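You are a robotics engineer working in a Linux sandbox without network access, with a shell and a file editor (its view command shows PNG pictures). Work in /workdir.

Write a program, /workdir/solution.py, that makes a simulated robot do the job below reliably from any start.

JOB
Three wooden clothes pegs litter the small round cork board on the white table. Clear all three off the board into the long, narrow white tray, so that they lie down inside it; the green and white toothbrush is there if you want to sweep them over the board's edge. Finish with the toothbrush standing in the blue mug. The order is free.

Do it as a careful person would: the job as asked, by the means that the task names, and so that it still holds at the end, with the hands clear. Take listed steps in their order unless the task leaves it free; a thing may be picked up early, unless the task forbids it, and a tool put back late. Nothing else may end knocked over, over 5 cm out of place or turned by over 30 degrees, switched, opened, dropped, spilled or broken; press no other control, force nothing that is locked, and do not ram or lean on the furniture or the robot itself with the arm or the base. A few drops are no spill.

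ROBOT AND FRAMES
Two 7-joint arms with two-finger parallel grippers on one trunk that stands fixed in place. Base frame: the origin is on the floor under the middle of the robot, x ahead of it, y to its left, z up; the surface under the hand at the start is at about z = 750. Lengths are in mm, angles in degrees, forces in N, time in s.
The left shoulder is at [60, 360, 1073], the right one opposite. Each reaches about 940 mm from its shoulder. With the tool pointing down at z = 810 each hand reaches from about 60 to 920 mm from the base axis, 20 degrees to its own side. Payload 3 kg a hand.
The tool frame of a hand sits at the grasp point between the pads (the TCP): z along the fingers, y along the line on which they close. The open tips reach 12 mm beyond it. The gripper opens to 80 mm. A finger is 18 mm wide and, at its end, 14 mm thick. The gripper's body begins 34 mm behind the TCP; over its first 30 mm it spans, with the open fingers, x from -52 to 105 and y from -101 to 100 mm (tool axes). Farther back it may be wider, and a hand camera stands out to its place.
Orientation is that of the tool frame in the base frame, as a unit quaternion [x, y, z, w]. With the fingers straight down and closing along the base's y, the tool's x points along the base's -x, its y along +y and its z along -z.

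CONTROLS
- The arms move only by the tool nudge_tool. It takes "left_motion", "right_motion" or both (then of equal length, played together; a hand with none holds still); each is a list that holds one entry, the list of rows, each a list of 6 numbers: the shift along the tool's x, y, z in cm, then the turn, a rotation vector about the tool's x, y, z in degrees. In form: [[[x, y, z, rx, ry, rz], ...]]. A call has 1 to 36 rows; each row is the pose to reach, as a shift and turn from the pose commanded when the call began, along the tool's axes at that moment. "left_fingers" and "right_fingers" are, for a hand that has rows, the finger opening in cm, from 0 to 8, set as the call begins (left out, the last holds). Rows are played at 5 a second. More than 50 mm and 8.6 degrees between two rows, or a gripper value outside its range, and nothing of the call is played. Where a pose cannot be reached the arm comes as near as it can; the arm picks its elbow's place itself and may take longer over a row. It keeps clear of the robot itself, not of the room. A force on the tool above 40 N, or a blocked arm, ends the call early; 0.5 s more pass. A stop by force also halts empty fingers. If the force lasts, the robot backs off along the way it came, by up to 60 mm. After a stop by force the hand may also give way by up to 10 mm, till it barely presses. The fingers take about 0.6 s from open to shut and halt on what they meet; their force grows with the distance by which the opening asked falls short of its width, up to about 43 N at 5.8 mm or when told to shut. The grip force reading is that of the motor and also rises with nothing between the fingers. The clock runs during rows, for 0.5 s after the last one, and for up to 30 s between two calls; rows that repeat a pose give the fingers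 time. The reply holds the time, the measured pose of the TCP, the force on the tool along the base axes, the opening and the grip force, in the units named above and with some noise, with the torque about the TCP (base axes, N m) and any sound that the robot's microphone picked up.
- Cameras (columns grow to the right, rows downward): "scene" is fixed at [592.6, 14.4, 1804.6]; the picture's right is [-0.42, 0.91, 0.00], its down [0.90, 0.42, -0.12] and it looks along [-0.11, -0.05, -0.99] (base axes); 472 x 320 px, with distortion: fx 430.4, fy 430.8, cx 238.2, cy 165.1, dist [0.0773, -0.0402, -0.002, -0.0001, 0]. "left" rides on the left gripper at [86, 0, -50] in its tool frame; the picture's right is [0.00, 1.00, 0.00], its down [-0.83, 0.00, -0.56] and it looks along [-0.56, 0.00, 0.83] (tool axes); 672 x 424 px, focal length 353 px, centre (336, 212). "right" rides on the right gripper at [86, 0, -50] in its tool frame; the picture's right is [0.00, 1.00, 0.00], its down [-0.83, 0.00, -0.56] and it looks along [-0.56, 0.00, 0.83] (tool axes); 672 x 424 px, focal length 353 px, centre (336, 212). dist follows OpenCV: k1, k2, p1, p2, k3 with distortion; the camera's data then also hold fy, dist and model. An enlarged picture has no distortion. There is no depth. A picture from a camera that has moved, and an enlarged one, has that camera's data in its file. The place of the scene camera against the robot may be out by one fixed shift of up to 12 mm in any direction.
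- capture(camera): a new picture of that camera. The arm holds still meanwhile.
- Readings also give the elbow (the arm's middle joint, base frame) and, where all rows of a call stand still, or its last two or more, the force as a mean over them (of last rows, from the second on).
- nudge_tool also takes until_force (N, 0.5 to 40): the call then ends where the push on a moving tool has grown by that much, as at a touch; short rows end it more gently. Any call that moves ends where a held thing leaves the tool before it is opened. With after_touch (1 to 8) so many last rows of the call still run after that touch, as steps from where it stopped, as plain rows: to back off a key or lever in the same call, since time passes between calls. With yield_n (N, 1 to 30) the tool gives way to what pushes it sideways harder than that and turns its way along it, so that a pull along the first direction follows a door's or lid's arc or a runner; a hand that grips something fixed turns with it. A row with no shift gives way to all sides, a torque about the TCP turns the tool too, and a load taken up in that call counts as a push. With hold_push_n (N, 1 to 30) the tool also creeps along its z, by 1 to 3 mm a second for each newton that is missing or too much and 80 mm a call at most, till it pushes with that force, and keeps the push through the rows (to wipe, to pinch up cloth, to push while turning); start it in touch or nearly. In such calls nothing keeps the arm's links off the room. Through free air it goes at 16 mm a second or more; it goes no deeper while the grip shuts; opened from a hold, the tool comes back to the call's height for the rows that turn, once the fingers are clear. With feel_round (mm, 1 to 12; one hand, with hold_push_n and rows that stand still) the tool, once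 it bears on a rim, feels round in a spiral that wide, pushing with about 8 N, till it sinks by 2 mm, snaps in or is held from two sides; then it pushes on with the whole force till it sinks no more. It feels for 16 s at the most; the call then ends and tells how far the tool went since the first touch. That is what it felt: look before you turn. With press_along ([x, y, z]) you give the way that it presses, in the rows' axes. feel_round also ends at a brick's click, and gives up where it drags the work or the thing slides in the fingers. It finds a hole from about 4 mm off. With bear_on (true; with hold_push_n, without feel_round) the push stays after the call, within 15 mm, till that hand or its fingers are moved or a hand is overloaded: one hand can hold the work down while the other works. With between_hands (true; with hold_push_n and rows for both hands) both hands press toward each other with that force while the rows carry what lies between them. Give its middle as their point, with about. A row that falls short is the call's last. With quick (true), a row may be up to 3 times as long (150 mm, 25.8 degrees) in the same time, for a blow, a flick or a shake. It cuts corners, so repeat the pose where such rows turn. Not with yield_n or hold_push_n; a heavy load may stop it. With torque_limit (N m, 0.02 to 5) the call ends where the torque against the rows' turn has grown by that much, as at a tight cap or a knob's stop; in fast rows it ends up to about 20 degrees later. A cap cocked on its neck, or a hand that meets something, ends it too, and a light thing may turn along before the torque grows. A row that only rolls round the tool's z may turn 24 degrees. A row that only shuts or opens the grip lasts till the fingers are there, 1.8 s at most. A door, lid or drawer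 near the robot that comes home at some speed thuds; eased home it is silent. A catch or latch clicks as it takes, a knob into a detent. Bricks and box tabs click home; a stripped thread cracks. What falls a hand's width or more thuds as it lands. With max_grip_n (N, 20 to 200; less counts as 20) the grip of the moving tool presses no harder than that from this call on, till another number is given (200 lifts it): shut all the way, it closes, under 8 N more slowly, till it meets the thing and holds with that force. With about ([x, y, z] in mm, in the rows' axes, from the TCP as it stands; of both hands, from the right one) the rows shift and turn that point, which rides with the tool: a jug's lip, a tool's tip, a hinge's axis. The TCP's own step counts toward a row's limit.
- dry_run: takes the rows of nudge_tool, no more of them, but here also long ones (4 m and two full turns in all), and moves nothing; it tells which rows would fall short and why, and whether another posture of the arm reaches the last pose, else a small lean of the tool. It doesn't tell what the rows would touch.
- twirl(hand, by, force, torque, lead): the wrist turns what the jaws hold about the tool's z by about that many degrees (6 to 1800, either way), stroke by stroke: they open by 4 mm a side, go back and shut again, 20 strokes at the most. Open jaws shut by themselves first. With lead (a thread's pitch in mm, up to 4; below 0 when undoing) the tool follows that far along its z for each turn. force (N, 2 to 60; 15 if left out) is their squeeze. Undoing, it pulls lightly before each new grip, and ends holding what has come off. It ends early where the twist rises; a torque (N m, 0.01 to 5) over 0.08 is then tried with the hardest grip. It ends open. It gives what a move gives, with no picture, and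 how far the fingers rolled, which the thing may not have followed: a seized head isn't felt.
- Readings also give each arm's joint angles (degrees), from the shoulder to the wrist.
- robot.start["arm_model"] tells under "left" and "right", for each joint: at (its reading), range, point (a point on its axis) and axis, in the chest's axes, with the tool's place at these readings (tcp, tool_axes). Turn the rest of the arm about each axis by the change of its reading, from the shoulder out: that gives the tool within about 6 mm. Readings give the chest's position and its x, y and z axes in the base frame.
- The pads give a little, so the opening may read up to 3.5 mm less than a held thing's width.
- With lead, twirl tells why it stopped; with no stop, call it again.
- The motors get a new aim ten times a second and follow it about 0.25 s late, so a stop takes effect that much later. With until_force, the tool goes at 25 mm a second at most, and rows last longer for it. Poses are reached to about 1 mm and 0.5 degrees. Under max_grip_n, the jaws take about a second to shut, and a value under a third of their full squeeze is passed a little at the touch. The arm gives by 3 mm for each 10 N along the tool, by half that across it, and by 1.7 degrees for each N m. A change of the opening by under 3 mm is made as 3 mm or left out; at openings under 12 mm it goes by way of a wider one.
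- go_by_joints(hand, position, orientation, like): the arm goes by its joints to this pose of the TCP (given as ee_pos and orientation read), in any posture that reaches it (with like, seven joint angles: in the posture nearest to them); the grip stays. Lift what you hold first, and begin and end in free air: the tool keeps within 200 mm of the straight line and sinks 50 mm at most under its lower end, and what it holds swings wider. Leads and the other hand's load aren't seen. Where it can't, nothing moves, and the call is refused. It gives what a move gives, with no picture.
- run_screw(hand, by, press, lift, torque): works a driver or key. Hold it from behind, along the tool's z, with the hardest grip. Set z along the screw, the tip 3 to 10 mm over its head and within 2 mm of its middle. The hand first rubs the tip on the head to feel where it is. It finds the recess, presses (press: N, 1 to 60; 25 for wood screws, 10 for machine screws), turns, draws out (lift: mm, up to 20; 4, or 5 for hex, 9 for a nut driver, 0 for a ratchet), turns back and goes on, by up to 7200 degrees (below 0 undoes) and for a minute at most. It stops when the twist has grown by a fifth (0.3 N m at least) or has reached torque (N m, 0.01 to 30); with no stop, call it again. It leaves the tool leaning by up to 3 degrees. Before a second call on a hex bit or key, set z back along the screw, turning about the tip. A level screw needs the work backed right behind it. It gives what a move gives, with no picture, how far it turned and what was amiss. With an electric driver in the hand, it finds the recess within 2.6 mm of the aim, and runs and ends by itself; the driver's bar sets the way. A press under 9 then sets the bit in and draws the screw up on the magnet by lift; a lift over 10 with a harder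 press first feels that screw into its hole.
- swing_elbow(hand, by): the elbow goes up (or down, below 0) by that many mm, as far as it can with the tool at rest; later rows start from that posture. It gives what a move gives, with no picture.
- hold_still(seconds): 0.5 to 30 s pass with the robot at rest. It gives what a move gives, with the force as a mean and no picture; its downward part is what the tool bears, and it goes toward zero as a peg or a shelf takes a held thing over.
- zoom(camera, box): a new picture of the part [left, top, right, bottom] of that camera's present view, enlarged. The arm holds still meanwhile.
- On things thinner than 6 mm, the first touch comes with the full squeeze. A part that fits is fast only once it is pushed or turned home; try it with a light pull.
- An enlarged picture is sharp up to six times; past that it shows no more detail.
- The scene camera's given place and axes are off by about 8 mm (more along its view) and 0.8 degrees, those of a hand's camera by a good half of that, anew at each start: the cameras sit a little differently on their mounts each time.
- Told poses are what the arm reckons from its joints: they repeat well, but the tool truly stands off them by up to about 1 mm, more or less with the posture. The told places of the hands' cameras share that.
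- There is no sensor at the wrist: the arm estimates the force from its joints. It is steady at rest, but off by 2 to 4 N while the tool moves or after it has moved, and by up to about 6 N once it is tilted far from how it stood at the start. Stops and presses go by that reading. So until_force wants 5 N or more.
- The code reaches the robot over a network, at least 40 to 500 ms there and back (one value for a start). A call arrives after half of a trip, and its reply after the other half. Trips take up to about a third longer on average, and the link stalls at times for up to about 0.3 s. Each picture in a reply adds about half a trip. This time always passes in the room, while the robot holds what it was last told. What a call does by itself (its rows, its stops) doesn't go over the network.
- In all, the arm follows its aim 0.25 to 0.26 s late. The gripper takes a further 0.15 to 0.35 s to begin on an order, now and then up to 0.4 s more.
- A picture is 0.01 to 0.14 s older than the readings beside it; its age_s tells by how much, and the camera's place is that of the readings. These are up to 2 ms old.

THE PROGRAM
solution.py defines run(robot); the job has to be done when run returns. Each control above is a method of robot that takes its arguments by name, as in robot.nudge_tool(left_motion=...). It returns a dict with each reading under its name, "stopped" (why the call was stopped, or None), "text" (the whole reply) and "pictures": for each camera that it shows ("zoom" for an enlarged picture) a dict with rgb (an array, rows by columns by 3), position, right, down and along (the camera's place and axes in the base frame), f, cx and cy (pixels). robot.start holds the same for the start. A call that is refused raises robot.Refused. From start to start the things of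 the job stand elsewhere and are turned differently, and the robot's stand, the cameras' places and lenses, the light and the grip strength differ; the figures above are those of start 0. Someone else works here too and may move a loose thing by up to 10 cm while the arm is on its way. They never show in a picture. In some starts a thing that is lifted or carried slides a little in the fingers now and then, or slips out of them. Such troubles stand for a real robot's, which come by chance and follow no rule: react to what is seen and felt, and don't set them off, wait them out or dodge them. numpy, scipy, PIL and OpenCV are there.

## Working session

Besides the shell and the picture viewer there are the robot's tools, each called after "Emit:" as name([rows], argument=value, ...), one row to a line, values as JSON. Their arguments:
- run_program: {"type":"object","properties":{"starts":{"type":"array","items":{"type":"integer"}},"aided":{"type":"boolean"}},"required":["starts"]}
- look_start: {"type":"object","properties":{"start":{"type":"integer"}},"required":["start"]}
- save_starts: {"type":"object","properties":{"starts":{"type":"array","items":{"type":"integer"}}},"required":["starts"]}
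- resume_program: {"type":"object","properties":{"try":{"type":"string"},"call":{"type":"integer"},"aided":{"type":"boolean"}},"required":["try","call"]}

Start 0 reads:
time: 0.0
left_ee_pos: [555.8, 231.6, 1096.2]
left_orientation: [0.0, 1.0, 0.0, 0.0]
left_contact_force: [0.0, 0.0, 0.0]
left_wrist_torque: [0.0, 0.0, 0.0]
left_width: 79.9
left_grasp_force: 0.0
left_joint angles: [7.7, -7.1, 6.6, 123.0, 0.9, 64.1, 13.8]
left_elbow: [100.0, 345.0, 1397.0]
right_ee_pos: [589.2, -279.4, 1108.1]
right_orientation: [0.0, 1.0, 0.0, 0.0]
right_contact_force: [0.0, 0.0, 0.0]
right_wrist_torque: [0.0, 0.0, 0.0]
right_width: 79.9
right_grasp_force: 0.0
right_joint angles: [5.6, -3.6, 3.0, 117.3, 0.2, 66.3, 8.5]
right_elbow: [121.9, -350.0, 1393.9]
chest position: [-0.0, -0.1, 1073.1]
chest axes: [[1.0, 0.0, 0.0], [0.0, 1.0, 0.0], [0.0, 0.0, 1.0]]
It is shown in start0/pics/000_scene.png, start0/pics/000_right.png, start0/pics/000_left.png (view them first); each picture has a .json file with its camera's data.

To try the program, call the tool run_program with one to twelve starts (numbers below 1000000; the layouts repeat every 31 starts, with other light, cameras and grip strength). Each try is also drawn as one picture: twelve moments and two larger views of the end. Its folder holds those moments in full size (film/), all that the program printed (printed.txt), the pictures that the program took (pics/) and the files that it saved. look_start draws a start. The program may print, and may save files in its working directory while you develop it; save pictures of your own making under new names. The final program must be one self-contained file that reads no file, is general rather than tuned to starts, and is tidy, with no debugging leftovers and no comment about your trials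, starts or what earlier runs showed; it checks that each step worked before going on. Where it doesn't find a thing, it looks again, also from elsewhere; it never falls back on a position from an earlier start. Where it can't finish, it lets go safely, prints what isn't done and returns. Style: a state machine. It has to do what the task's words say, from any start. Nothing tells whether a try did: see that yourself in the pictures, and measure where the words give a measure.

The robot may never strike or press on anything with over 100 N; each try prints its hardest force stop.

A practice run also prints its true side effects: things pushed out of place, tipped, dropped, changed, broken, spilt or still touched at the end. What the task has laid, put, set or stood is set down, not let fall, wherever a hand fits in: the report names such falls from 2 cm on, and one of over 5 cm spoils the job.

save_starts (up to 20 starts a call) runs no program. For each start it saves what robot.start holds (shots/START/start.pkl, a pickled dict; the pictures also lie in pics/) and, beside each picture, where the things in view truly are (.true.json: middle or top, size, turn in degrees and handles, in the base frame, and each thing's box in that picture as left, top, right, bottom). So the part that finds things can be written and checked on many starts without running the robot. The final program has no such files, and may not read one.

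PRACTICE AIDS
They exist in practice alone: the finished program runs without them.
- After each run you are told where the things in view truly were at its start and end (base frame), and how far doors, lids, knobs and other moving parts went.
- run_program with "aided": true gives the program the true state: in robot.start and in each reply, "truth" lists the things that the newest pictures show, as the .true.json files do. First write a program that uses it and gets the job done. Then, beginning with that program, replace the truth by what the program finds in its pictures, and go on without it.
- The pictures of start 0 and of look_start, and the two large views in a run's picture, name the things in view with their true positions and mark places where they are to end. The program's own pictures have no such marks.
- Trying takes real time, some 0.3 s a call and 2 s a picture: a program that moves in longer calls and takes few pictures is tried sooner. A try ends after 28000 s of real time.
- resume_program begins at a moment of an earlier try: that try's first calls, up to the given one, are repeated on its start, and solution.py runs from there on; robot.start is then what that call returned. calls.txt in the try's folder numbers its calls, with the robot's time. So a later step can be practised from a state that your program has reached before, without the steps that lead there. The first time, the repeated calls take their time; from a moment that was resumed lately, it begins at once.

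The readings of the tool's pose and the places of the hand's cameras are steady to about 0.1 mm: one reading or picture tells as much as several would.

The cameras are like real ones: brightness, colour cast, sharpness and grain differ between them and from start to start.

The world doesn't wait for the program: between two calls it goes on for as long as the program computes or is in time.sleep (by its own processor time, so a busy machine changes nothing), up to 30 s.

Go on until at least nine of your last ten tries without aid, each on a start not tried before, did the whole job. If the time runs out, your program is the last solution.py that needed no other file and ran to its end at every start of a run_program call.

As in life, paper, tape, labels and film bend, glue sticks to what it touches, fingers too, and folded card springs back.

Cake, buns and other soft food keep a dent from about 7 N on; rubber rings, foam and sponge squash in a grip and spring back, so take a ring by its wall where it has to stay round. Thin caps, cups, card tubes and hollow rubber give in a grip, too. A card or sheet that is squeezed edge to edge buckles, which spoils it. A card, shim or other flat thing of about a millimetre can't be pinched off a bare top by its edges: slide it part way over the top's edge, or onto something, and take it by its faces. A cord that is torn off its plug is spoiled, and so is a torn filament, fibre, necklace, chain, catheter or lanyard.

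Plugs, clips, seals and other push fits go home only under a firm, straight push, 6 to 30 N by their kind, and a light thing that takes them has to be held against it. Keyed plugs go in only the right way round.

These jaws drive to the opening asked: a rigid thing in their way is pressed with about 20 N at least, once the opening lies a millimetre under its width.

```bash
cd /workdir; ls -laR . | head -50; cat start0/pics/*.json; nproc; python3 -c "import cv2, scipy, numpy; print(cv2.__version__, scipy.__version__, numpy.__version__)"; python3 --version; pip list 2>/dev/null
```

```text
.:
total 16
drwxr-xr-x  4 agent agent 4096 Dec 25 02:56 .
drwxr-xr-x 22 root  root  4096 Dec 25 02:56 ..
drwxr-xr-x  2 agent agent 4096 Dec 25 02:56 pics
drwxr-xr-x  3 agent agent 4096 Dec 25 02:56 start0

./pics:
total 8
drwxr-xr-x 2 agent agent 4096 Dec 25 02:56 .
drwxr-xr-x 4 agent agent 4096 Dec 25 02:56 ..

./start0:
total 12
drwxr-xr-x 3 agent agent 4096 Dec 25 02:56 .
drwxr-xr-x 4 agent agent 4096 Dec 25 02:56 ..
drwxr-xr-x 2 agent agent 4096 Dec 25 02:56 pics

./start0/pics:
total 1004
drwxr-xr-x 2 agent agent   4096 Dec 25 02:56 .
drwxr-xr-x 3 agent agent   4096 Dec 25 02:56 ..
-rw-r--r-- 1 agent agent    195 Jan  1  1970 000_left.json
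-rw-r--r-- 1 agent agent 417380 Jan  1  1970 000_left.png
-rw-r--r-- 1 agent agent    195 Jan  1  1970 000_right.json
-rw-r--r-- 1 agent agent 362632 Jan  1  1970 000_right.png
-rw-r--r-- 1 agent agent    274 Jan  1  1970 000_scene.json
-rw-r--r-- 1 agent agent 224986 Jan  1  1970 000_scene.png
{"position": [469.7, 230.8, 1146.2], "right": [-0.0004, 1.0, -0.0006], "down": [0.8268, 0.0007, 0.5625], "along": [0.5625, -0.0002, -0.8268], "f": 353.4, "cx": 336.0, "cy": 212.0, "age_s": 0.075}{"position": [503.4, -279.3, 1158.5], "right": [-0.0012, 1.0, -0.0004], "down": [0.8266, 0.0012, 0.5629], "along": [0.5629, 0.0004, -0.8266], "f": 353.4, "cx": 336.0, "cy": 212.0, "age_s": 0.088}{"position": [592.6, 14.4, 1804.6], "right": [-0.4221, 0.9066, 0.0], "down": [0.9003, 0.4192, -0.1175], "along": [-0.1065, -0.0496, -0.9931], "f": 430.4, "cx": 238.2, "cy": 165.1, "fy": 430.8, "dist": [0.0773, -0.0402, -0.002, -0.0001, 0], "model": "radial", "age_s": 0.097}2
4.12.0 1.16.1 2.3.5
Python 3.13.15
```

View /workdir/start0/pics/000_scene.png

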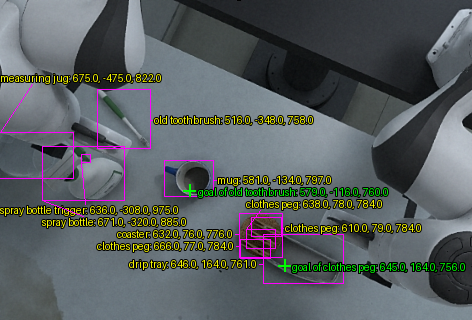

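View /workdir/start0/pics/000_right.png

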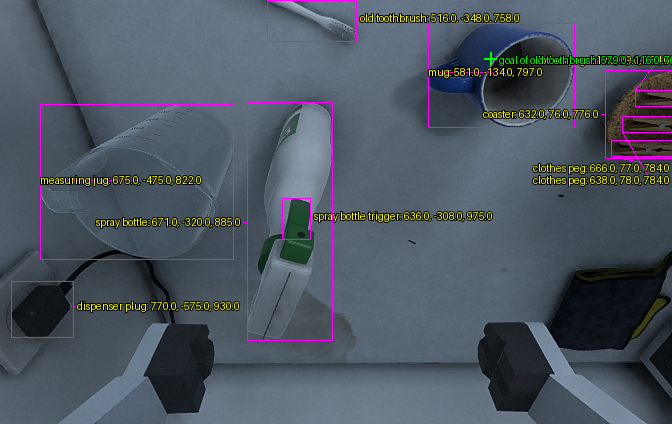

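View /workdir/start0/pics/000_left.png

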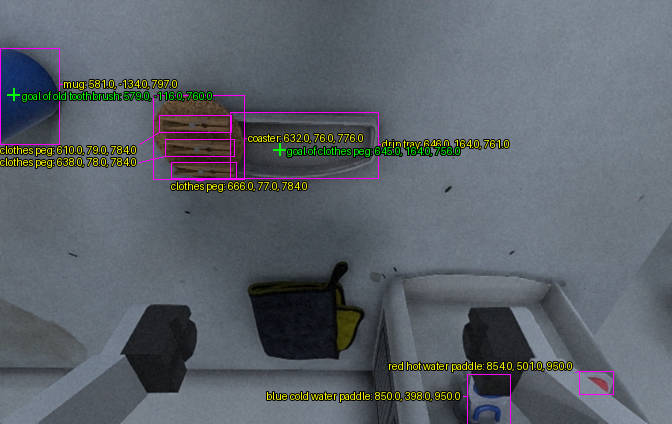

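Emit:
save_starts(starts=[0,1,2,3,4,5,6,7,8,9,10,11,12,13,14,15,16,17,18,19])

```text
shots/0: start.pkl, pics/000_scene.true.json, pics/000_right.true.json, pics/000_left.true.json
shots/1: start.pkl, pics/000_scene.true.json, pics/000_right.true.json, pics/000_left.true.json
shots/2: start.pkl, pics/000_scene.true.json, pics/000_right.true.json, pics/000_left.true.json
shots/3: start.pkl, pics/000_scene.true.json, pics/000_right.true.json, pics/000_left.true.json
shots/4: start.pkl, pics/000_scene.true.json, pics/000_right.true.json, pics/000_left.true.json
shots/5: start.pkl, pics/000_scene.true.json, pics/000_right.true.json, pics/000_left.true.json
shots/6: start.pkl, pics/000_scene.true.json, pics/000_right.true.json, pics/000_left.true.json
shots/7: start.pkl, pics/000_scene.true.json, pics/000_right.true.json, pics/000_left.true.json
shots/8: start.pkl, pics/000_scene.true.json, pics/000_right.true.json, pics/000_left.true.json
shots/9: start.pkl, pics/000_scene.true.json, pics/000_right.true.json, pics/000_left.true.json
shots/10: start.pkl, pics/000_scene.true.json, pics/000_right.true.json, pics/000_left.true.json
shots/11: start.pkl, pics/000_scene.true.json, pics/000_right.true.json, pics/000_left.true.json
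shots/12: start.pkl, pics/000_scene.true.json, pics/000_right.true.json, pics/000_left.true.json
shots/13: start.pkl, pics/000_scene.true.json, pics/000_right.true.json, pics/000_left.true.json
shots/14: start.pkl, pics/000_scene.true.json, pics/000_right.true.json, pics/000_left.true.json
shots/15: start.pkl, pics/000_scene.true.json, pics/000_right.true.json, pics/000_left.true.json
shots/16: start.pkl, pics/000_scene.true.json, pics/000_right.true.json, pics/000_left.true.json
shots/17: start.pkl, pics/000_scene.true.json, pics/000_right.true.json, pics/000_left.true.json
shots/18: start.pkl, pics/000_scene.true.json, pics/000_right.true.json, pics/000_left.true.json
shots/19: start.pkl, pics/000_scene.true.json, pics/000_right.true.json, pics/000_left.true.json
```

```bash
cd /workdir; ls -R shots/0; cat shots/0/pics/000_scene.true.json; echo; cat shots/0/pics/000_left.true.json; python3 -c "
import pickle
d=pickle.load(open('shots/0/start.pkl','rb'))
for k,v in d.items():
    if k=='pictures':
        for c,p in v.items(): print(c,{a:(b if a!='rgb' else b.shape) for a,b in p.items()})
    else: print(k,repr(v))
"
```

```text
shots/0:
pics
start.pkl

shots/0/pics:
000_left.json
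000_left.png
000_left.true.json
000_right.json
000_right.png
000_right.true.json
000_scene.json
000_scene.png
000_scene.true.json
{"time_s": 0.0, "things": [{"name": "clothes peg", "centre": [666.0, 77.0, 784.0], "size": [72.0, 12.0, 10.0], "yaw": 87.0, "tilt": 0, "foot_top_z": [779.0, 789.0], "box": [240, 239, 270, 258]}, {"name": "drip tray", "centre": [646.0, 164.0, 761.0], "size": [227.0, 74.0, 23.0], "yaw": 88.0, "tilt": 0, "foot_top_z": [750.0, 773.0], "box": [263, 234, 343, 283]}, {"name": "clothes peg", "centre": [610.0, 79.0, 784.0], "size": [72.0, 12.0, 10.0], "yaw": 87.0, "tilt": 0, "foot_top_z": [779.0, 789.0], "box": [251, 217, 281, 236]}, {"name": "clothes peg", "centre": [638.0, 78.0, 784.0], "size": [72.0, 12.0, 10.0], "yaw": 87.0, "tilt": 0, "foot_top_z": [779.0, 789.0], "box": [246, 229, 275, 248]}, {"name": "old toothbrush", "centre": [516.0, -348.0, 758.0], "size": [190.0, 15.0, 17.0], "yaw": 67.0, "tilt": 0, "foot_top_z": [750.0, 767.0], "handles": [[501.0, -383.0, 754.0]], "box": [97, 89, 150, 148]}, {"name": "mug", "centre": [581.0, -134.0, 797.0], "size": [116.0, 78.0, 95.0], "yaw": -85.0, "tilt": 0, "foot_top_z": [750.0, 845.0], "handles": [[585.0, -187.0, 805.0]], "box": [164, 160, 213, 196]}, {"name": "spray bottle trigger", "centre": [636.0, -308.0, 975.0], "handles": [[630.0, -305.0, 970.0]], "moves": "turns", "axis": [-0.34, -0.94, 0.0], "pivot": [640.0, -309.0, 998.0], "now": -0.0, "shut_open": [0.0, 20.0], "box": [81, 154, 90, 162]}, {"name": "spray bottle", "centre": [671.0, -320.0, 885.0], "size": [111.0, 58.0, 270.0], "yaw": -20.0, "tilt": 0, "foot_top_z": [750.0, 1020.0], "box": [42, 146, 124, 200]}, {"name": "measuring jug", "centre": [675.0, -475.0, 822.0], "size": [173.0, 120.0, 145.0], "yaw": -90.0, "tilt": 0, "foot_top_z": [750.0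, 895.0], "handles": [[675.0, -555.0, 830.0]], "box": [-8, 132, 73, 178]}, {"name": "coaster", "centre": [632.0, 76.0, 776.0], "size": [100.0, 100.0, 6.0], "yaw": 87.0, "tilt": 0, "foot_top_z": [773.0, 779.0], "box": [239, 213, 282, 257]}, {"name": "blue cold water paddle", "centre": [850.0, 398.0, 950.0], "handles": [[833.0, 398.0, 948.0]], "moves": "turns", "axis": [-0.04, -1.0, 0.0], "pivot": [880.0, 397.0, 958.0], "now": -0.0, "shut_open": [0.0, 20.0]}, {"name": "dispenser plug", "centre": [770.0, -575.0, 930.0], "size": [36.0, 40.0, 43.0], "yaw": 180.0, "tilt": 90, "foot_top_z": [910.0, 950.0]}, {"name": "red hot water paddle", "centre": [854.0, 501.0, 950.0], "handles": [[837.0, 501.0, 948.0]], "moves": "turns", "axis": [-0.04, -1.0, 0.0], "pivot": [884.0, 499.0, 958.0], "now": -0.0, "shut_open": [0.0, 20.0]}]}
{"time_s": 0.0, "things": [{"name": "clothes peg", "centre": [666.0, 77.0, 784.0], "size": [72.0, 12.0, 10.0], "yaw": 87.0, "tilt": 0, "foot_top_z": [779.0, 789.0], "box": [171, 162, 236, 178]}, {"name": "drip tray", "centre": [646.0, 164.0, 761.0], "size": [227.0, 74.0, 23.0], "yaw": 88.0, "tilt": 0, "foot_top_z": [750.0, 773.0], "box": [230, 112, 378, 178]}, {"name": "clothes peg", "centre": [610.0, 79.0, 784.0], "size": [72.0, 12.0, 10.0], "yaw": 87.0, "tilt": 0, "foot_top_z": [779.0, 789.0], "box": [159, 115, 231, 132]}, {"name": "clothes peg", "centre": [638.0, 78.0, 784.0], "size": [72.0, 12.0, 10.0], "yaw": 87.0, "tilt": 0, "foot_top_z": [779.0, 789.0], "box": [165, 139, 234, 156]}, {"name": "old toothbrush", "centre": [516.0, -348.0, 758.0], "size": [190.0, 15.0, 17.0], "yaw": 67.0, "tilt": 0, "foot_top_z": [750.0, 767.0], "handles": [[501.0, -383.0, 754.0]]}, {"name": "mug", "centre": [581.0, -134.0, 797.0], "size": [116.0, 78.0, 95.0], "yaw": -85.0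, "tilt": 0, "foot_top_z": [750.0, 845.0], "handles": [[585.0, -187.0, 805.0]], "box": [0, 48, 59, 144]}, {"name": "spray bottle trigger", "centre": [636.0, -308.0, 975.0], "handles": [[630.0, -305.0, 970.0]], "moves": "turns", "axis": [-0.34, -0.94, 0.0], "pivot": [640.0, -309.0, 998.0], "now": -0.0, "shut_open": [0.0, 20.0]}, {"name": "spray bottle", "centre": [671.0, -320.0, 885.0], "size": [111.0, 58.0, 270.0], "yaw": -20.0, "tilt": 0, "foot_top_z": [750.0, 1020.0]}, {"name": "measuring jug", "centre": [675.0, -475.0, 822.0], "size": [173.0, 120.0, 145.0], "yaw": -90.0, "tilt": 0, "foot_top_z": [750.0, 895.0], "handles": [[675.0, -555.0, 830.0]]}, {"name": "coaster", "centre": [632.0, 76.0, 776.0], "size": [100.0, 100.0, 6.0], "yaw": 87.0, "tilt": 0, "foot_top_z": [773.0, 779.0], "box": [153, 95, 244, 179]}, {"name": "blue cold water paddle", "centre": [850.0, 398.0, 950.0], "handles": [[833.0, 398.0, 948.0]], "moves": "turns", "axis": [-0.04, -1.0, 0.0], "pivot": [880.0, 397.0, 958.0], "now": -0.0, "shut_open": [0.0, 20.0], "box": [467, 374, 510, 424]}, {"name": "dispenser plug", "centre": [770.0, -575.0, 930.0], "size": [36.0, 40.0, 43.0], "yaw": 180.0, "tilt": 90, "foot_top_z": [910.0, 950.0]}, {"name": "red hot water paddle", "centre": [854.0, 501.0, 950.0], "handles": [[837.0, 501.0, 948.0]], "moves": "turns", "axis": [-0.04, -1.0, 0.0], "pivot": [884.0, 499.0, 958.0], "now": -0.0, "shut_open": [0.0, 20.0], "box": [579, 371, 613, 394]}]}stopped None
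text 'time: 0.0\nleft_ee_pos: [555.8, 231.6, 1096.2]\nleft_orientation: [0.0, 1.0, 0.0, 0.0]\nleft_contact_force: [0.0, 0.0, 0.0]\nleft_wrist_torque: [0.0, 0.0, 0.0]\nleft_width: 79.9\nleft_grasp_force: 0.0\nleft_joint angles: [7.7, -7.1, 6.6, 123.0, 0.9, 64.1, 13.8]\nleft_elbow: [100.0, 345.0, 1397.0]\nright_ee_pos: [589.2, -279.4, 1108.1]\nright_orientation: [0.0, 1.0, 0.0, 0.0]\nright_contact_force: [0.0, 0.0, 0.0]\nright_wrist_torque: [0.0, 0.0, 0.0]\nright_width: 79.9\nright_grasp_force: 0.0\nright_joint angles: [5.6, -3.6, 3.0, 117.3, 0.2, 66.3, 8.5]\nright_elbow: [121.9, -350.0, 1393.9]\nchest position: [-0.0, -0.1, 1073.1]\nchest axes: [[1.0, 0.0, 0.0], [0.0, 1.0, 0.0], [0.0, 0.0, 1.0]]'
time 0.0
left_ee_pos [555.8, 231.6, 1096.2]
left_orientation [0.0, 1.0, 0.0, 0.0]
left_contact_force [0.0, 0.0, 0.0]
left_wrist_torque [0.0, 0.0, 0.0]
left_width 79.9
left_grasp_force 0.0
left_joint angles [7.7, -7.1, 6.6, 123.0, 0.9, 64.1, 13.8]
left_elbow [100.0, 345.0, 1397.0]
right_ee_pos [589.2, -279.4, 1108.1]
right_orientation [0.0, 1.0, 0.0, 0.0]
right_contact_force [0.0, 0.0, 0.0]
right_wrist_torque [0.0, 0.0, 0.0]
right_width 79.9
right_grasp_force 0.0
right_joint angles [5.6, -3.6, 3.0, 117.3, 0.2, 66.3, 8.5]
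right_elbow [121.9, -350.0, 1393.9]
chest position [-0.0, -0.1, 1073.1]
chest axes [[1.0, 0.0, 0.0], [0.0, 1.0, 0.0], [0.0, 0.0, 1.0]]
scene {'position': array([ 592.6,   14.4, 1804.6]), 'right': array([-0.4221,  0.9066,  0.    ]), 'down': array([ 0.9003,  0.4192, -0.1175]), 'along': array([-0.1065, -0.0496, -0.9931]), 'f': 430.4, 'cx': 238.2, 'cy': 165.1, 'fy': 430.8, 'dist': array([ 0.0773, -0.0402, -0.002 , -0.0001,  0.    ]), 'model': 'radial', 'age_s': 0.097, 'rgb': (320, 472, 3)}
right {'position': array([ 503.4, -279.3, 1158.5]), 'right': array([-1.2e-03,  1.0e+00, -4.0e-04]), 'down': array([0.8266, 0.0012, 0.5629]), 'along': array([ 5.629e-01,  4.000e-04, -8.266e-01]), 'f': 353.4, 'cx': 336.0, 'cy': 212.0, 'age_s': 0.088, 'rgb': (424, 672, 3)}
left {'position': array([ 469.7,  230.8, 1146.2]), 'right': array([-4.e-04,  1.e+00, -6.e-04]), 'down': array([8.268e-01, 7.000e-04, 5.625e-01]), 'along': array([ 5.625e-01, -2.000e-04, -8.268e-01]), 'f': 353.4, 'cx': 336.0, 'cy': 212.0, 'age_s': 0.075, 'rgb': (424, 672, 3)}
arm_model {'left': {'at': [7.7, -7.15, 6.59, 123.01, 0.9, 64.12, 13.82], 'range': [[-164.0, 164.0], [-99.0, 99.0], [-164.0, 164.0], [6.0, 174.0], [-164.0, 164.0], [-33.0, 179.0], [-209.0, 119.0]], 'point': [[60.0, 360.0, 0.0], [60.0, 360.0, 0.0], [21.0, 365.3, 313.5], [100.4, 345.0, 323.7], [470.4, 252.5, 230.2], [470.4, 252.5, 230.2], [555.8, 231.4, 123.2]], 'axis': [[0.0, 0.0, -1.0], [0.134, 0.991, 0.0], [0.1233, -0.0167, -0.9922], [0.2459, 0.9692, 0.0143], [-0.8734, 0.2152, 0.4369], [0.2392, 0.971, 0.0001], [0.0003, -0.0002, 1.0]], 'slides': [False, False, False, False, False, False, False], 'tcp': [555.8, 231.5, 23.2], 'tool_axes': [[-1.0, 0.0003, 0.0003], [0.0003, 1.0, 0.0002], [-0.0003, 0.0002, -1.0]]}, 'right': {'at': [5.58, -3.61, 3.03, 117.25,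 0.21, 66.34, 8.5], 'range': [[-164.0, 164.0], [-99.0, 99.0], [-164.0, 164.0], [6.0, 174.0], [-164.0, 164.0], [-33.0, 179.0], [-209.0, 119.0]], 'point': [[60.0, -360.0, 0.0], [60.0, -360.0, 0.0], [40.2, -361.9, 315.4], [121.6, -349.6, 320.6], [502.2, -292.3, 242.1], [502.2, -292.3, 242.1], [589.2, -279.3, 135.1]], 'axis': [[0.0, 0.0, 1.0], [-0.0972, 0.9953, 0.0], [-0.0627, -0.0061, 0.998], [-0.1495, 0.9888, -0.0033], [0.9059, 0.1357, -0.4011], [-0.1481, 0.989, 0.0001], [0.0002, 0.0001, -1.0]], 'slides': [False, False, False, False, False, False, False], 'tcp': [589.2, -279.3, 35.1], 'tool_axes': [[-1.0, -0.0003, -0.0002], [-0.0003, 1.0, 0.0001], [0.0002, 0.0001, -1.0]]}}
```

Emit:
save_starts(starts=[20,21,22,23,24,25,26,27,28,29,30,31,32,33,34,35,36,37,38,39])

```text
shots/20: start.pkl, pics/000_scene.true.json, pics/000_right.true.json, pics/000_left.true.json
shots/21: start.pkl, pics/000_scene.true.json, pics/000_right.true.json, pics/000_left.true.json
shots/22: start.pkl, pics/000_scene.true.json, pics/000_right.true.json, pics/000_left.true.json
shots/23: start.pkl, pics/000_scene.true.json, pics/000_right.true.json, pics/000_left.true.json
shots/24: start.pkl, pics/000_scene.true.json, pics/000_right.true.json, pics/000_left.true.json
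shots/25: start.pkl, pics/000_scene.true.json, pics/000_right.true.json, pics/000_left.true.json
shots/26: start.pkl, pics/000_scene.true.json, pics/000_right.true.json, pics/000_left.true.json
shots/27: start.pkl, pics/000_scene.true.json, pics/000_right.true.json, pics/000_left.true.json
shots/28: start.pkl, pics/000_scene.true.json, pics/000_right.true.json, pics/000_left.true.json
shots/29: start.pkl, pics/000_scene.true.json, pics/000_right.true.json, pics/000_left.true.json
shots/30: start.pkl, pics/000_scene.true.json, pics/000_right.true.json, pics/000_left.true.json
shots/31: start.pkl, pics/000_scene.true.json, pics/000_right.true.json, pics/000_left.true.json
shots/32: start.pkl, pics/000_scene.true.json, pics/000_right.true.json, pics/000_left.true.json
shots/33: start.pkl, pics/000_scene.true.json, pics/000_right.true.json, pics/000_left.true.json
shots/34: start.pkl, pics/000_scene.true.json, pics/000_right.true.json, pics/000_left.true.json
shots/35: start.pkl, pics/000_scene.true.json, pics/000_right.true.json, pics/000_left.true.json
shots/36: start.pkl, pics/000_scene.true.json, pics/000_right.true.json, pics/000_left.true.json
shots/37: start.pkl, pics/000_scene.true.json, pics/000_right.true.json, pics/000_left.true.json
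shots/38: start.pkl, pics/000_scene.true.json, pics/000_right.true.json, pics/000_left.true.json
shots/39: start.pkl, pics/000_scene.true.json, pics/000_right.true.json, pics/000_left.true.json
```

```bash
cd /workdir; mkdir -p dev view; cat > dev/tab.py <<'E'
import json,pickle,glob,os,sys
import numpy as np
def things(s):
    out={}
    for c in ['scene','left','right']:
        f=f'shots/{s}/pics/000_{c}.true.json'
        if os.path.exists(f):
            for t in json.load(open(f))['things']:
                out[(t['name'],tuple(t['centre']))]=t
    return list(out.values())
if __name__=='__main__':
  for s in sorted(int(x) for x in os.listdir('shots')):
    d=pickle.load(open(f'shots/{s}/start.pkl','rb'))
    T=things(s)
    print('---',s,d['left_ee_pos'],d['right_ee_pos'],d['pictures']['scene']['position'],d['pictures']['scene']['rgb'].shape)
    for t in sorted(T,key=lambda t:t['name']):
        if t['name'] in('clothes peg','drip tray','coaster','mug','old toothbrush'):
            print('  ',t['name'][:8],[int(x) for x in t['centre']],[int(x) for x in t['size']],int(t['yaw']),t['tilt'],t.get('handles',''),'' if 'box' in t else '')
    print('   other',[(t['name'],[int(x) for x in t['centre']]) for t in T if t['name'] not in('clothes peg','drip tray','coaster','mug','old toothbrush') and 'size' in t])
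E
python3 dev/tab.py | head -150
```

```text
--- 0 [555.8, 231.6, 1096.2] [589.2, -279.4, 1108.1] [ 592.6   14.4 1804.6] (320, 472, 3)
   clothes  [666, 77, 784] [72, 12, 10] 87 0  
   clothes  [610, 79, 784] [72, 12, 10] 87 0  
   clothes  [638, 78, 784] [72, 12, 10] 87 0  
   coaster [632, 76, 776] [100, 100, 6] 87 0  
   drip tra [646, 164, 761] [227, 74, 23] 88 0  
   mug [581, -134, 797] [116, 78, 95] -85 0 [[585.0, -187.0, 805.0]] 
   old toot [516, -348, 758] [190, 15, 17] 67 0 [[501.0, -383.0, 754.0]] 
   other [('spray bottle', [671, -320, 885]), ('measuring jug', [675, -475, 822]), ('dispenser plug', [770, -575, 930])]
--- 1 [506.4, 312.8, 1160.1] [574.3, -103.2, 1136.9] [ 303.9   -3.8 1695.8] (320, 472, 3)
   clothes  [532, 187, 784] [72, 12, 10] -93 0  
   clothes  [588, 184, 784] [72, 12, 10] -93 0  
   clothes  [560, 186, 784] [72, 12, 10] -93 0  
   coaster [566, 188, 776] [100, 100, 6] -93 0  
   drip tra [552, 100, 761] [227, 74, 23] -92 0  
   mug [658, 38, 797] [116, 78, 95] 86 0 [[662.0, 91.0, 805.0]] 
   old toot [435, -134, 758] [190, 15, 17] -41 0 [[406.0, -109.0, 754.0]] 
   other [('spray bottle', [615, -218, 885]), ('measuring jug', [620, -373, 822])]
--- 2 [441.3, 280.7, 1150.2] [629.3, -198.4, 1069.2] [ 283.6   86.5 1735.8] (320, 472, 3)
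   clothes  [407, 187, 784] [72, 12, 10] -91 0  
   clothes  [463, 186, 784] [72, 12, 10] -91 0  
   clothes  [435, 186, 784] [72, 12, 10] -91 0  
   coaster [441, 188, 776] [100, 100, 6] -91 0  
   drip tra [430, 100, 761] [227, 74, 23] -90 0  
   mug [578, -143, 797] [116, 78, 95] 139 0 [[537.0, -108.0, 805.0]] 
   old toot [399, -161, 758] [190, 15, 17] -93 0 [[401.0, -123.0, 754.0]] 
   other [('spray bottle', [496, -320, 885]), ('measuring jug', [501, -475, 822])]
--- 3 [515.4, 318.7, 1143.8] [618.3, -72.0, 1118.2] [ 536.2  258.6 1718.2] (320, 472, 3)
   clothes  [682, 270, 784] [72, 12, 10] -148 0  
   clothes  [711, 223, 784] [72, 12, 10] -148 0  
   clothes  [696, 246, 784] [72, 12, 10] -148 0  
   coaster [702, 243, 776] [100, 100, 6] -148 0  
   drip tra [621, 204, 761] [227, 74, 23] -147 0  
   mug [698, -19, 797] [116, 78, 95] -5 0 [[751.0, -23.0, 805.0]] 
   old toot [457, -43, 758] [190, 15, 17] 31 0 [[424.0, -63.0, 754.0]] 
   other [('spray bottle', [665, -167, 885]), ('measuring jug', [670, -322, 822])]
--- 4 [626.1, 153.2, 1070.6] [422.4, -305.8, 1094.2] [ 668.1 -116.5 1752.6] (320, 472, 3)
   clothes  [562, -49, 784] [72, 12, 10] 27 0  
   clothes  [536, 1, 784] [72, 12, 10] 27 0  
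   clothes  [549, -24, 784] [72, 12, 10] 27 0  
   coaster [544, -20, 776] [100, 100, 6] 27 0  
   drip tra [628, 12, 761] [227, 74, 23] 28 0  
   mug [599, -208, 797] [116, 78, 95] -25 0 [[648.0, -230.0, 805.0]] 
   old toot [472, -400, 758] [190, 15, 17] 45 0 [[445.0, -427.0, 754.0]] 
   other [('dry dropping', [711, 278, 752]), ('spray bottle', [645, -420, 885]), ('measuring jug', [649, -575, 822]), ('water dispenser', [990, 347, 942])]
--- 5 [590.1, 238.0, 1130.9] [502.0, -241.9, 1062.1] [ 683.1  102.6 1731.3] (320, 472, 3)
   clothes  [655, 87, 784] [72, 12, 10] 173 0  
   clothes  [648, 31, 784] [72, 12, 10] 173 0  
   clothes  [651, 59, 784] [72, 12, 10] 173 0  
   coaster [653, 53, 776] [100, 100, 6] 173 0  
   drip tra [566, 73, 761] [227, 74, 23] 174 0  
   mug [673, -164, 797] [116, 78, 95] 125 0 [[642.0, -120.0, 805.0]] 
   old toot [332, -184, 758] [190, 15, 17] -101 0 [[339.0, -147.0, 754.0]] 
   other [('spray bottle', [517, -370, 885]), ('measuring jug', [521, -525, 822])]
--- 6 [563.1, 320.2, 1099.7] [507.6, -100.6, 1082.8] [ 586.4 -295.7 1758.8] (320, 472, 3)
   clothes  [688, 285, 784] [72, 12, 10] -115 0  
   clothes  [739, 261, 784] [72, 12, 10] -115 0  
   clothes  [714, 273, 784] [72, 12, 10] -115 0  
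   coaster [720, 273, 776] [100, 100, 6] -115 0  
   drip tra [674, 196, 761] [227, 74, 23] -114 0  
   mug [602, -63, 797] [116, 78, 95] -105 0 [[588.0, -115.0, 805.0]] 
   old toot [475, -294, 758] [190, 15, 17] -118 0 [[493.0, -261.0, 754.0]] 
   other [('spray bottle', [615, -289, 885]), ('measuring jug', [620, -445, 822])]
--- 7 [618.9, 253.3, 1163.3] [630.2, -247.1, 1149.4] [ 618.8   10.9 1764.2] (320, 472, 3)
   clothes  [729, 42, 784] [72, 12, 10] 119 0  
   clothes  [680, 15, 784] [72, 12, 10] 119 0  
   clothes  [705, 28, 784] [72, 12, 10] 119 0  
   drip tra [666, 106, 761] [227, 74, 23] 120 0  
   mug [699, -219, 797] [116, 78, 95] -80 0 [[708.0, -272.0, 805.0]] 
   old toot [470, -299, 758] [190, 15, 17] 132 0 [[496.0, -327.0, 754.0]] 
   other [('spray bottle', [695, -370, 885]), ('measuring jug', [700, -525, 822])]
--- 8 [632.1, 297.3, 1133.0] [559.1, -219.8, 1083.8] [ 786.   127.1 1743. ] (320, 472, 3)
   clothes  [626, 44, 784] [72, 12, 10] 94 0  
   clothes  [570, 40, 784] [72, 12, 10] 94 0  
   clothes  [598, 42, 784] [72, 12, 10] 94 0  
   coaster [593, 39, 776] [100, 100, 6] 94 0  
   drip tra [596, 129, 761] [227, 74, 23] 95 0  
   mug [667, -102, 797] [116, 78, 95] 44 0 [[705.0, -65.0, 805.0]] 
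   old toot [309, -191, 758] [190, 15, 17] 88 0 [[308.0, -229.0, 754.0]] 
   other [('spray bottle', [615, -276, 885]), ('measuring jug', [620, -432, 822]), ('water dispenser', [990, 397, 942])]
--- 9 [537.7, 181.9, 1104.8] [486.3, -281.4, 1068.1] [ 559.4 -106.5 1721.1] (320, 472, 3)
   clothes  [587, 103, 784] [72, 12, 10] -130 0  
   clothes  [630, 68, 784] [72, 12, 10] -130 0  
   clothes  [608, 85, 784] [72, 12, 10] -130 0  
   coaster [614, 83, 776] [100, 100, 6] -130 0  
   drip tra [550, 22, 761] [227, 74, 23] -129 0  
   mug [629, -198, 797] [116, 78, 95] 115 0 [[607.0, -149.0, 805.0]] 
   old toot [374, -208, 758] [190, 15, 17] 172 0 [[412.0, -213.0, 754.0]] 
   other [('spray bottle', [487, -420, 885]), ('measuring jug', [492, -575, 822])]
--- 10 [449.3, 290.2, 1061.1] [620.0, -199.2, 1118.2] [ 377.7   -5.6 1719.4] (320, 472, 3)
   clothes  [682, 180, 784] [72, 12, 10] -177 0  
   clothes  [685, 124, 784] [72, 12, 10] -177 0  
   clothes  [683, 152, 784] [72, 12, 10] -177 0  
   coaster [686, 146, 776] [100, 100, 6] -177 0  
   drip tra [597, 151, 761] [227, 74, 23] -176 0  
   mug [594, -135, 797] [116, 78, 95] 165 0 [[542.0, -121.0, 805.0]] 
   old toot [321, -69, 758] [190, 15, 17] 86 0 [[319.0, -107.0, 754.0]] 
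   other [('spray bottle', [573, -370, 885]), ('measuring jug', [577, -525, 822])]
--- 11 [493.4, 204.9, 1098.1] [505.1, -254.1, 1131.6] [ 758.7  -71.9 1739.7] (320, 472, 3)
   clothes  [614, 109, 784] [72, 12, 10] -115 0  
   clothes  [665, 85, 784] [72, 12, 10] -115 0  
   clothes  [639, 97, 784] [72, 12, 10] -115 0  
   coaster [646, 96, 776] [100, 100, 6] -115 0  
   drip tra [598, 20, 761] [227, 74, 23] -114 0  
   mug [657, -207, 797] [116, 78, 95] -112 0 [[637.0, -256.0, 805.0]] 
   old toot [507, -347, 758] [190, 15, 17] 64 0 [[490.0, -381.0, 754.0]] 
   other [('spray bottle', [665, -362, 885]), ('measuring jug', [670, -517, 822])]
--- 12 [638.4, 255.2, 1069.4] [577.5, -211.3, 1133.0] [ 556.8  115.  1755.1] (320, 472, 3)
   clothes  [486, 104, 784] [72, 12, 10] -16 0  
   clothes  [502, 158, 784] [72, 12, 10] -16 0  
   clothes  [494, 131, 784] [72, 12, 10] -16 0  
   coaster [493, 137, 776] [100, 100, 6] -16 0  
   drip tra [576, 102, 761] [227, 74, 23] -15 0  
   mug [670, -218, 797] [116, 78, 95] 84 0 [[675.0, -165.0, 805.0]] 
   old toot [447, -310, 758] [190, 15, 17] -93 0 [[448.0, -272.0, 754.0]] 
   other [('dry dropping', [711, 328, 752]), ('spray bottle', [676, -370, 885]), ('water dispenser', [990, 397, 942])]
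--- 13 [607.5, 138.6, 1060.0] [461.6, -308.0, 1088.1] [ 299.9   20.4 1687.4] (320, 472, 3)
   clothes  [556, -86, 784] [72, 12, 10] 30 0  
   clothes  [528, -37, 784] [72, 12, 10] 30 0  
   clothes  [542, -62, 784] [72, 12, 10] 30 0  
   coaster [537, -58, 776] [100, 100, 6] 30 0  
   drip tra [619, -22, 761] [227, 74, 23] 31 0  
   mug [565, -188, 797] [116, 78, 95] -157 0 [[516.0, -209.0, 805.0]] 
   old toot [423, -339, 758] [190, 15, 17] 137 0 [[451.0, -365.0, 754.0]] 
   other [('spray bottle', [615, -382, 885]), ('dry dropping', [711, 278, 752]), ('measuring jug', [620, -537, 822])]
--- 14 [506.0, 159.8, 1112.8] [487.0, -266.9, 1091.2] [ 729.4 -130.  1728.7] (320, 472, 3)
   clothes  [666, -25, 784] [72, 12, 10] 92 0  
   clothes  [611, -26, 784] [72, 12, 10] 92 0  
   clothes  [639, -25, 784] [72, 12, 10] 92 0  
   coaster [633, -28, 776] [100, 100, 6] 91 0  
   drip tra [640, 61, 761] [227, 74, 23] 93 0  
   mug [662, -219, 797] [116, 78, 95] -143 0 [[619.0, -252.0, 805.0]] 
   old toot [455, -310, 758] [190, 15, 17] -112 0 [[469.0, -275.0, 754.0]] 
   other [('spray bottle', [653, -370, 885]), ('measuring jug', [657, -525, 822])]
--- 15 [481.7, 351.8, 1072.5] [635.9, -117.6, 1084.0] [ 353.6   70.  1702.9] (320, 472, 3)
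   clothes  [576, 294, 784] [72, 12, 10] -91 0  
   clothes  [632, 294, 784] [72, 12, 10] -91 0  
   clothes  [604, 294, 784] [72, 12, 10] -91 0  
   coaster [610, 296, 776] [100, 100, 6] -91 0  
   drip tra [599, 207, 761] [227, 74, 23] -90 0  
   mug [734, 96, 797] [116, 78, 95] 19 0 [[785.0, 113.0, 805.0]] 
   old toot [684, -28, 758] [190, 15, 17] -14 0 [[647.0, -19.0, 754.0]] 
   other [('spray bottle', [665, -211, 885]), ('measuring jug', [670, -367, 822])]
--- 16 [562.0, 206.2, 1126.5] [464.7, -258.1, 1125.6] [ 583.  -427.1 2111.7] (320, 472, 3)
   clothes  [714, 74, 784] [72, 12, 10] 132 0  
   clothes  [672, 36, 784] [72, 12, 10] 132 0  
   clothes  [693, 55, 784] [72, 12, 10] 132 0  
   coaster [690, 50, 776] [100, 100, 6] 132 0  
   drip tra [638, 122, 761] [227, 74, 23] 133 0  
   mug [655, -351, 797] [116, 78, 95] -175 0 [[602.0, -355.0, 805.0]] 
```

```bash
cd /workdir; python3 dev/tab.py | tail -n +150 | grep -v "clothes " | head -140; cat > dev/mont.py <<'E'
import pickle,sys,cv2,numpy as np
def mont(ss,name):
    rows=[]
    for s in ss:
        d=pickle.load(open(f'shots/{s}/start.pkl','rb'))
        ims=[]
        for c in ['scene','right','left']:
            im=d['pictures'][c]['rgb']
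            im=cv2.resize(im,(int(im.shape[1]*424/im.shape[0]),424))
            im=im.copy(); cv2.putText(im,f'{s} {c}',(5,20),0,0.7,(255,255,0),2)
            ims.append(im)
        rows.append(np.hstack(ims))
    cv2.imwrite(name,np.vstack(rows)[...,::-1])
if __name__=='__main__':
    mont([int(x) for x in sys.argv[2:]],sys.argv[1])
E
python3 dev/mont.py view/m0.png 0 1 2 3; python3 dev/mont.py view/m1.png 4 5 6 7
```

```text
   mug [655, -351, 797] [116, 78, 95] -175 0 [[602.0, -355.0, 805.0]] 
   old toot [338, -333, 758] [190, 15, 17] -78 0 [[330.0, -296.0, 754.0]] 
   other [('spray bottle', [513, -370, 885]), ('measuring jug', [517, -525, 822])]
--- 17 [546.2, 103.7, 1148.8] [489.7, -259.9, 1147.7] [ 545.8   41.9 1746.9] (320, 472, 3)
   coaster [553, -122, 776] [100, 100, 6] 44 0  
   drip tra [623, -67, 761] [227, 74, 23] 46 0  
   mug [701, 99, 797] [116, 78, 95] 6 0 [[754.0, 105.0, 805.0]] 
   old toot [372, -289, 758] [190, 15, 17] -28 0 [[338.0, -271.0, 754.0]] 
   other [('spray bottle', [615, -301, 885]), ('measuring jug', [620, -456, 822])]
--- 18 [588.9, 313.2, 1095.3] [623.9, -245.5, 1122.0] [ 381.6  -42.6 1779. ] (320, 472, 3)
   coaster [479, 135, 776] [100, 100, 6] -18 0  
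   drip tra [561, 98, 761] [227, 74, 23] -17 0  
   mug [708, -188, 797] [116, 78, 95] -90 0 [[708.0, -242.0, 805.0]] 
   old toot [532, -237, 758] [190, 15, 17] -168 0 [[569.0, -229.0, 754.0]] 
   other [('spray bottle', [643, -370, 885]), ('dry dropping', [661, 328, 752]), ('measuring jug', [648, -525, 822]), ('water dispenser', [940, 397, 942])]
--- 19 [467.8, 444.2, 1135.0] [570.6, -26.9, 1065.7] [ 416.4  364.4 1677.8] (320, 472, 3)
   coaster [686, 327, 776] [100, 100, 6] -94 0  
   drip tra [670, 239, 761] [227, 74, 23] -93 0  
   mug [730, 31, 797] [116, 78, 95] -90 0 [[730.0, -23.0, 805.0]] 
   old toot [590, 48, 758] [190, 15, 17] -27 0 [[556.0, 65.0, 754.0]] 
   other [('spray bottle', [665, -151, 885]), ('measuring jug', [670, -306, 822])]
--- 20 [531.7, 286.9, 1068.3] [561.5, -205.3, 1096.9] [ 780.4   -5.  1695.5] (320, 472, 3)
   coaster [559, 107, 776] [100, 100, 6] 52 0  
   drip tra [621, 171, 761] [227, 74, 23] 53 0  
   mug [691, -145, 797] [116, 78, 95] -6 0 [[744.0, -151.0, 805.0]] 
   old toot [420, 48, 758] [190, 15, 17] 145 0 [[451.0, 26.0, 754.0]] 
   other [('spray bottle', [665, -257, 885]), ('measuring jug', [670, -412, 822])]
--- 21 [568.6, 297.0, 1119.7] [513.0, -115.7, 1121.7] [ 407.1  151.6 1727.9] (320, 472, 3)
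   coaster [659, 118, 776] [100, 100, 6] 161 0  
   drip tra [578, 156, 761] [227, 74, 23] 163 0  
   mug [689, -46, 797] [116, 78, 95] 103 0 [[677.0, 7.0, 805.0]] 
   old toot [409, -174, 758] [190, 15, 17] 110 0 [[422.0, -210.0, 754.0]] 
   other [('spray bottle', [537, -370, 885])]
--- 22 [470.6, 325.3, 1101.7] [623.8, -146.1, 1059.5] [ 381.9  -12.5 1720.3] (320, 472, 3)
   coaster [468, 188, 776] [100, 100, 6] -91 0  
   drip tra [457, 100, 761] [227, 74, 23] -90 0  
   mug [624, 40, 797] [116, 78, 95] -104 0 [[611.0, -12.0, 805.0]] 
   old toot [420, -110, 758] [190, 15, 17] 56 0 [[399.0, -142.0, 754.0]] 
   other [('spray bottle', [524, -320, 885])]
--- 23 [400.5, 420.2, 1128.9] [568.6, 29.3, 1075.8] [ 667.4  333.  1684.1] (320, 472, 3)
   coaster [510, 306, 776] [100, 100, 6] -91 0  
   drip tra [499, 218, 761] [227, 74, 23] -90 0  
   mug [614, 130, 797] [116, 78, 95] 70 0 [[633.0, 180.0, 805.0]] 
   old toot [294, 129, 758] [190, 15, 17] -60 0 [[275.0, 162.0, 754.0]] 
   other [('spray bottle', [565, -202, 885])]
--- 24 [487.7, 379.7, 1081.0] [575.1, -185.3, 1076.1] [ 847.1  112.3 1646.8] (320, 472, 3)
   coaster [567, 162, 776] [100, 100, 6] -3 0  
   drip tra [655, 146, 761] [227, 74, 23] -2 0  
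   mug [708, 39, 797] [116, 78, 95] 178 0 [[655.0, 41.0, 805.0]] 
   old toot [406, -4, 758] [190, 15, 17] -111 0 [[419.0, 31.0, 754.0]] 
   other [('spray bottle', [665, -272, 885]), ('measuring jug', [670, -427, 822])]
--- 25 [602.7, 341.7, 1066.2] [550.0, -145.0, 1156.0] [ 632.6   55.2 1762.4] (320, 472, 3)
   coaster [542, 169, 776] [100, 100, 6] 68 0  
   drip tra [585, 248, 761] [227, 74, 23] 69 0  
   mug [621, -181, 797] [116, 78, 95] -102 0 [[611.0, -233.0, 805.0]] 
   old toot [512, -65, 758] [190, 15, 17] -109 0 [[524.0, -29.0, 754.0]] 
   other [('dry dropping', [711, 378, 752]), ('spray bottle', [679, -320, 885]), ('water dispenser', [990, 447, 942])]
--- 26 [495.4, 302.5, 1058.9] [513.3, -209.3, 1081.1] [ 825.4  -14.7 1675.8] (320, 472, 3)
   coaster [699, 148, 776] [100, 100, 6] 173 0  
   drip tra [612, 168, 761] [227, 74, 23] 174 0  
   mug [680, -84, 797] [116, 78, 95] -16 0 [[732.0, -99.0, 805.0]] 
   old toot [475, -135, 758] [190, 15, 17] 65 0 [[459.0, -170.0, 754.0]] 
   other [('spray bottle', [615, -321, 885]), ('measuring jug', [620, -476, 822])]
--- 27 [547.1, 234.9, 1134.9] [479.1, -243.6, 1111.2] [ 900.1  -61.6 2048.7] (320, 472, 3)
   coaster [595, 83, 776] [100, 100, 6] 110 0  
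   drip tra [574, 170, 761] [227, 74, 23] 111 0  
   mug [650, -251, 797] [116, 78, 95] -95 0 [[646.0, -304.0, 805.0]] 
   old toot [415, -198, 758] [190, 15, 17] 85 0 [[412.0, -236.0, 754.0]] 
   other [('spray bottle', [529, -370, 885]), ('measuring jug', [533, -525, 822])]
--- 28 [646.8, 261.8, 1135.8] [555.4, -316.4, 1144.9] [ 382.9 -198.4 1830.5] (320, 472, 3)
   coaster [525, 88, 776] [100, 100, 6] -91 0  
   drip tra [514, 0, 761] [227, 74, 23] -90 0  
   mug [681, -33, 797] [116, 78, 95] 69 0 [[700.0, 17.0, 805.0]] 
   old toot [359, -432, 758] [190, 15, 17] -139 0 [[388.0, -407.0, 754.0]] 
   other [('spray bottle', [581, -420, 885]), ('dry dropping', [711, 278, 752]), ('measuring jug', [585, -575, 822]), ('water dispenser', [990, 347, 942])]
--- 29 [448.4, 264.7, 1118.6] [536.6, -123.1, 1132.9] [ 741.9   17.9 1774.4] (320, 472, 3)
   coaster [717, 227, 776] [100, 100, 6] -156 0  
   drip tra [632, 200, 761] [227, 74, 23] -155 0  
   mug [623, -24, 797] [116, 78, 95] 159 0 [[573.0, -4.0, 805.0]] 
   old toot [474, -271, 758] [190, 15, 17] -169 0 [[511.0, -264.0, 754.0]] 
   other [('spray bottle', [554, -370, 885])]
--- 30 [526.2, 164.2, 1094.0] [494.9, -237.6, 1157.7] [ 715.8 -112.8 1662.8] (320, 472, 3)
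   coaster [660, -71, 776] [100, 100, 6] 84 0  
   drip tra [679, 16, 761] [227, 74, 23] 85 0  
   mug [690, -174, 797] [116, 78, 95] 1 0 [[743.0, -173.0, 805.0]] 
   old toot [512, -58, 758] [190, 15, 17] 172 0 [[550.0, -63.0, 754.0]] 
   other [('spray bottle', [615, -326, 885]), ('measuring jug', [620, -481, 822])]
--- 31 [560.1, 231.8, 1074.1] [612.5, -263.2, 1111.7] [ 208.9 -117.2 1758.7] (320, 472, 3)
   coaster [632, 76, 776] [100, 100, 6] 87 0  
   drip tra [647, 164, 761] [227, 74, 23] 88 0  
   mug [581, -134, 797] [116, 78, 95] -85 0 [[585.0, -187.0, 805.0]] 
   old toot [516, -348, 758] [190, 15, 17] 67 0 [[501.0, -383.0, 754.0]] 
   other [('spray bottle', [671, -320, 885]), ('measuring jug', [675, -475, 822]), ('dispenser plug', [770, -575, 930])]
--- 32 [416.7, 308.8, 1097.1] [655.2, -185.9, 1056.3] [ 605.5   51.3 1711.9] (320, 472, 3)
   coaster [566, 188, 776] [100, 100, 6] -93 0  
   drip tra [552, 100, 761] [227, 74, 23] -92 0  
   mug [658, 38, 797] [116, 78, 95] 86 0 [[662.0, 91.0, 805.0]] 
   old toot [435, -134, 758] [190, 15, 17] -41 0 [[406.0, -109.0, 754.0]] 
   other [('spray bottle', [615, -218, 885]), ('measuring jug', [620, -373, 822])]
--- 33 [553.2, 333.5, 1149.1] [525.5, -200.0, 1063.7] [ 584.5  221.3 1730.4] (320, 472, 3)
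   coaster [441, 188, 776] [100, 100, 6] -91 0  
   drip tra [430, 100, 761] [227, 74, 23] -90 0  
   mug [577, -143, 797] [116, 78, 95] 139 0 [[537.0, -108.0, 805.0]] 
   old toot [399, -161, 758] [190, 15, 17] -93 0 [[401.0, -123.0, 754.0]] 
   other [('spray bottle', [496, -320, 885]), ('measuring jug', [501, -475, 822])]
--- 34 [409.2, 332.2, 1065.6] [409.3, -32.9, 1081.5] [ 775.8  -73.1 1680.5] (320, 472, 3)
   coaster [702, 243, 776] [100, 100, 6] -148 0  
   drip tra [621, 204, 761] [227, 74, 23] -147 0  
   mug [698, -19, 797] [116, 78, 95] -5 0 [[751.0, -23.0, 805.0]] 
   old toot [457, -43, 758] [190, 15, 17] 31 0 [[424.0, -63.0, 754.0]] 
   other [('spray bottle', [665, -167, 885])]
--- 35 [609.3, 124.1, 1098.1] [476.6, -349.4, 1124.8] [ 551.5 -106.4 1751.6] (320, 472, 3)
   coaster [544, -20, 776] [100, 100, 6] 27 0  
   drip tra [628, 12, 761] [227, 74, 23] 28 0  
   mug [599, -208, 797] [116, 78, 95] -25 0 [[648.0, -230.0, 805.0]] 
   old toot [472, -400, 758] [190, 15, 17] 45 0 [[445.0, -427.0, 754.0]] 
   other [('spray bottle', [645, -420, 885]), ('measuring jug', [649, -575, 822])]
--- 36 [516.1, 188.7, 1159.4] [605.3, -240.3, 1082.3] [ 568.   -14.7 1739.3] (320, 472, 3)
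   coaster [653, 53, 776] [100, 100, 6] 173 0  
   drip tra [566, 73, 761] [227, 74, 23] 174 0  
   mug [673, -164, 797] [116, 78, 95] 125 0 [[642.0, -120.0, 805.0]] 
   old toot [332, -184, 758] [190, 15, 17] -101 0 [[339.0, -147.0, 754.0]] 
   other [('spray bottle', [517, -370, 885]), ('measuring jug', [521, -525, 822])]
--- 37 [539.9, 327.6, 1126.3] [540.6, -123.2, 1160.9] [ 553.3  227.4 1763.7] (320, 472, 3)
   coaster [720, 273, 776] [100, 100, 6] -115 0  
   drip tra [674, 196, 761] [227, 74, 23] -114 0  
   mug [602, -63, 797] [116, 78, 95] -105 0 [[588.0, -115.0, 805.0]] 
   old toot [475, -294, 758] [190, 15, 17] -118 0 [[493.0, -261.0, 754.0]] 
   other [('spray bottle', [615, -289, 885])]
--- 38 [597.6, 226.2, 1159.0] [615.4, -318.1, 1068.2] [ 677.7   85.7 1733.9] (320, 472, 3)
   coaster [701, 23, 776] [100, 100, 6] 119 0  
   drip tra [666, 106, 761] [227, 74, 23] 120 0  
   mug [699, -219, 797] [116, 78, 95] -80 0 [[708.0, -271.0, 805.0]] 
   old toot [470, -299, 758] [190, 15, 17] 132 0 [[496.0, -327.0, 754.0]] 
   other [('spray bottle', [695, -370, 885]), ('measuring jug', [700, -525, 822]), ('dispenser plug', [770, -625, 930])]
--- 39 [532.8, 244.0, 1092.4] [543.2, -232.3, 1101.8] [ 688.   -18.  1760.9] (320, 472, 3)
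   coaster [593, 39, 776] [100, 100, 6] 94 0  
   drip tra [596, 129, 761] [227, 74, 23] 95 0  
   mug [667, -102, 797] [116, 78, 95] 44 0 [[705.0, -65.0, 805.0]] 
   old toot [309, -191, 758] [190, 15, 17] 88 0 [[308.0, -229.0, 754.0]] 
```

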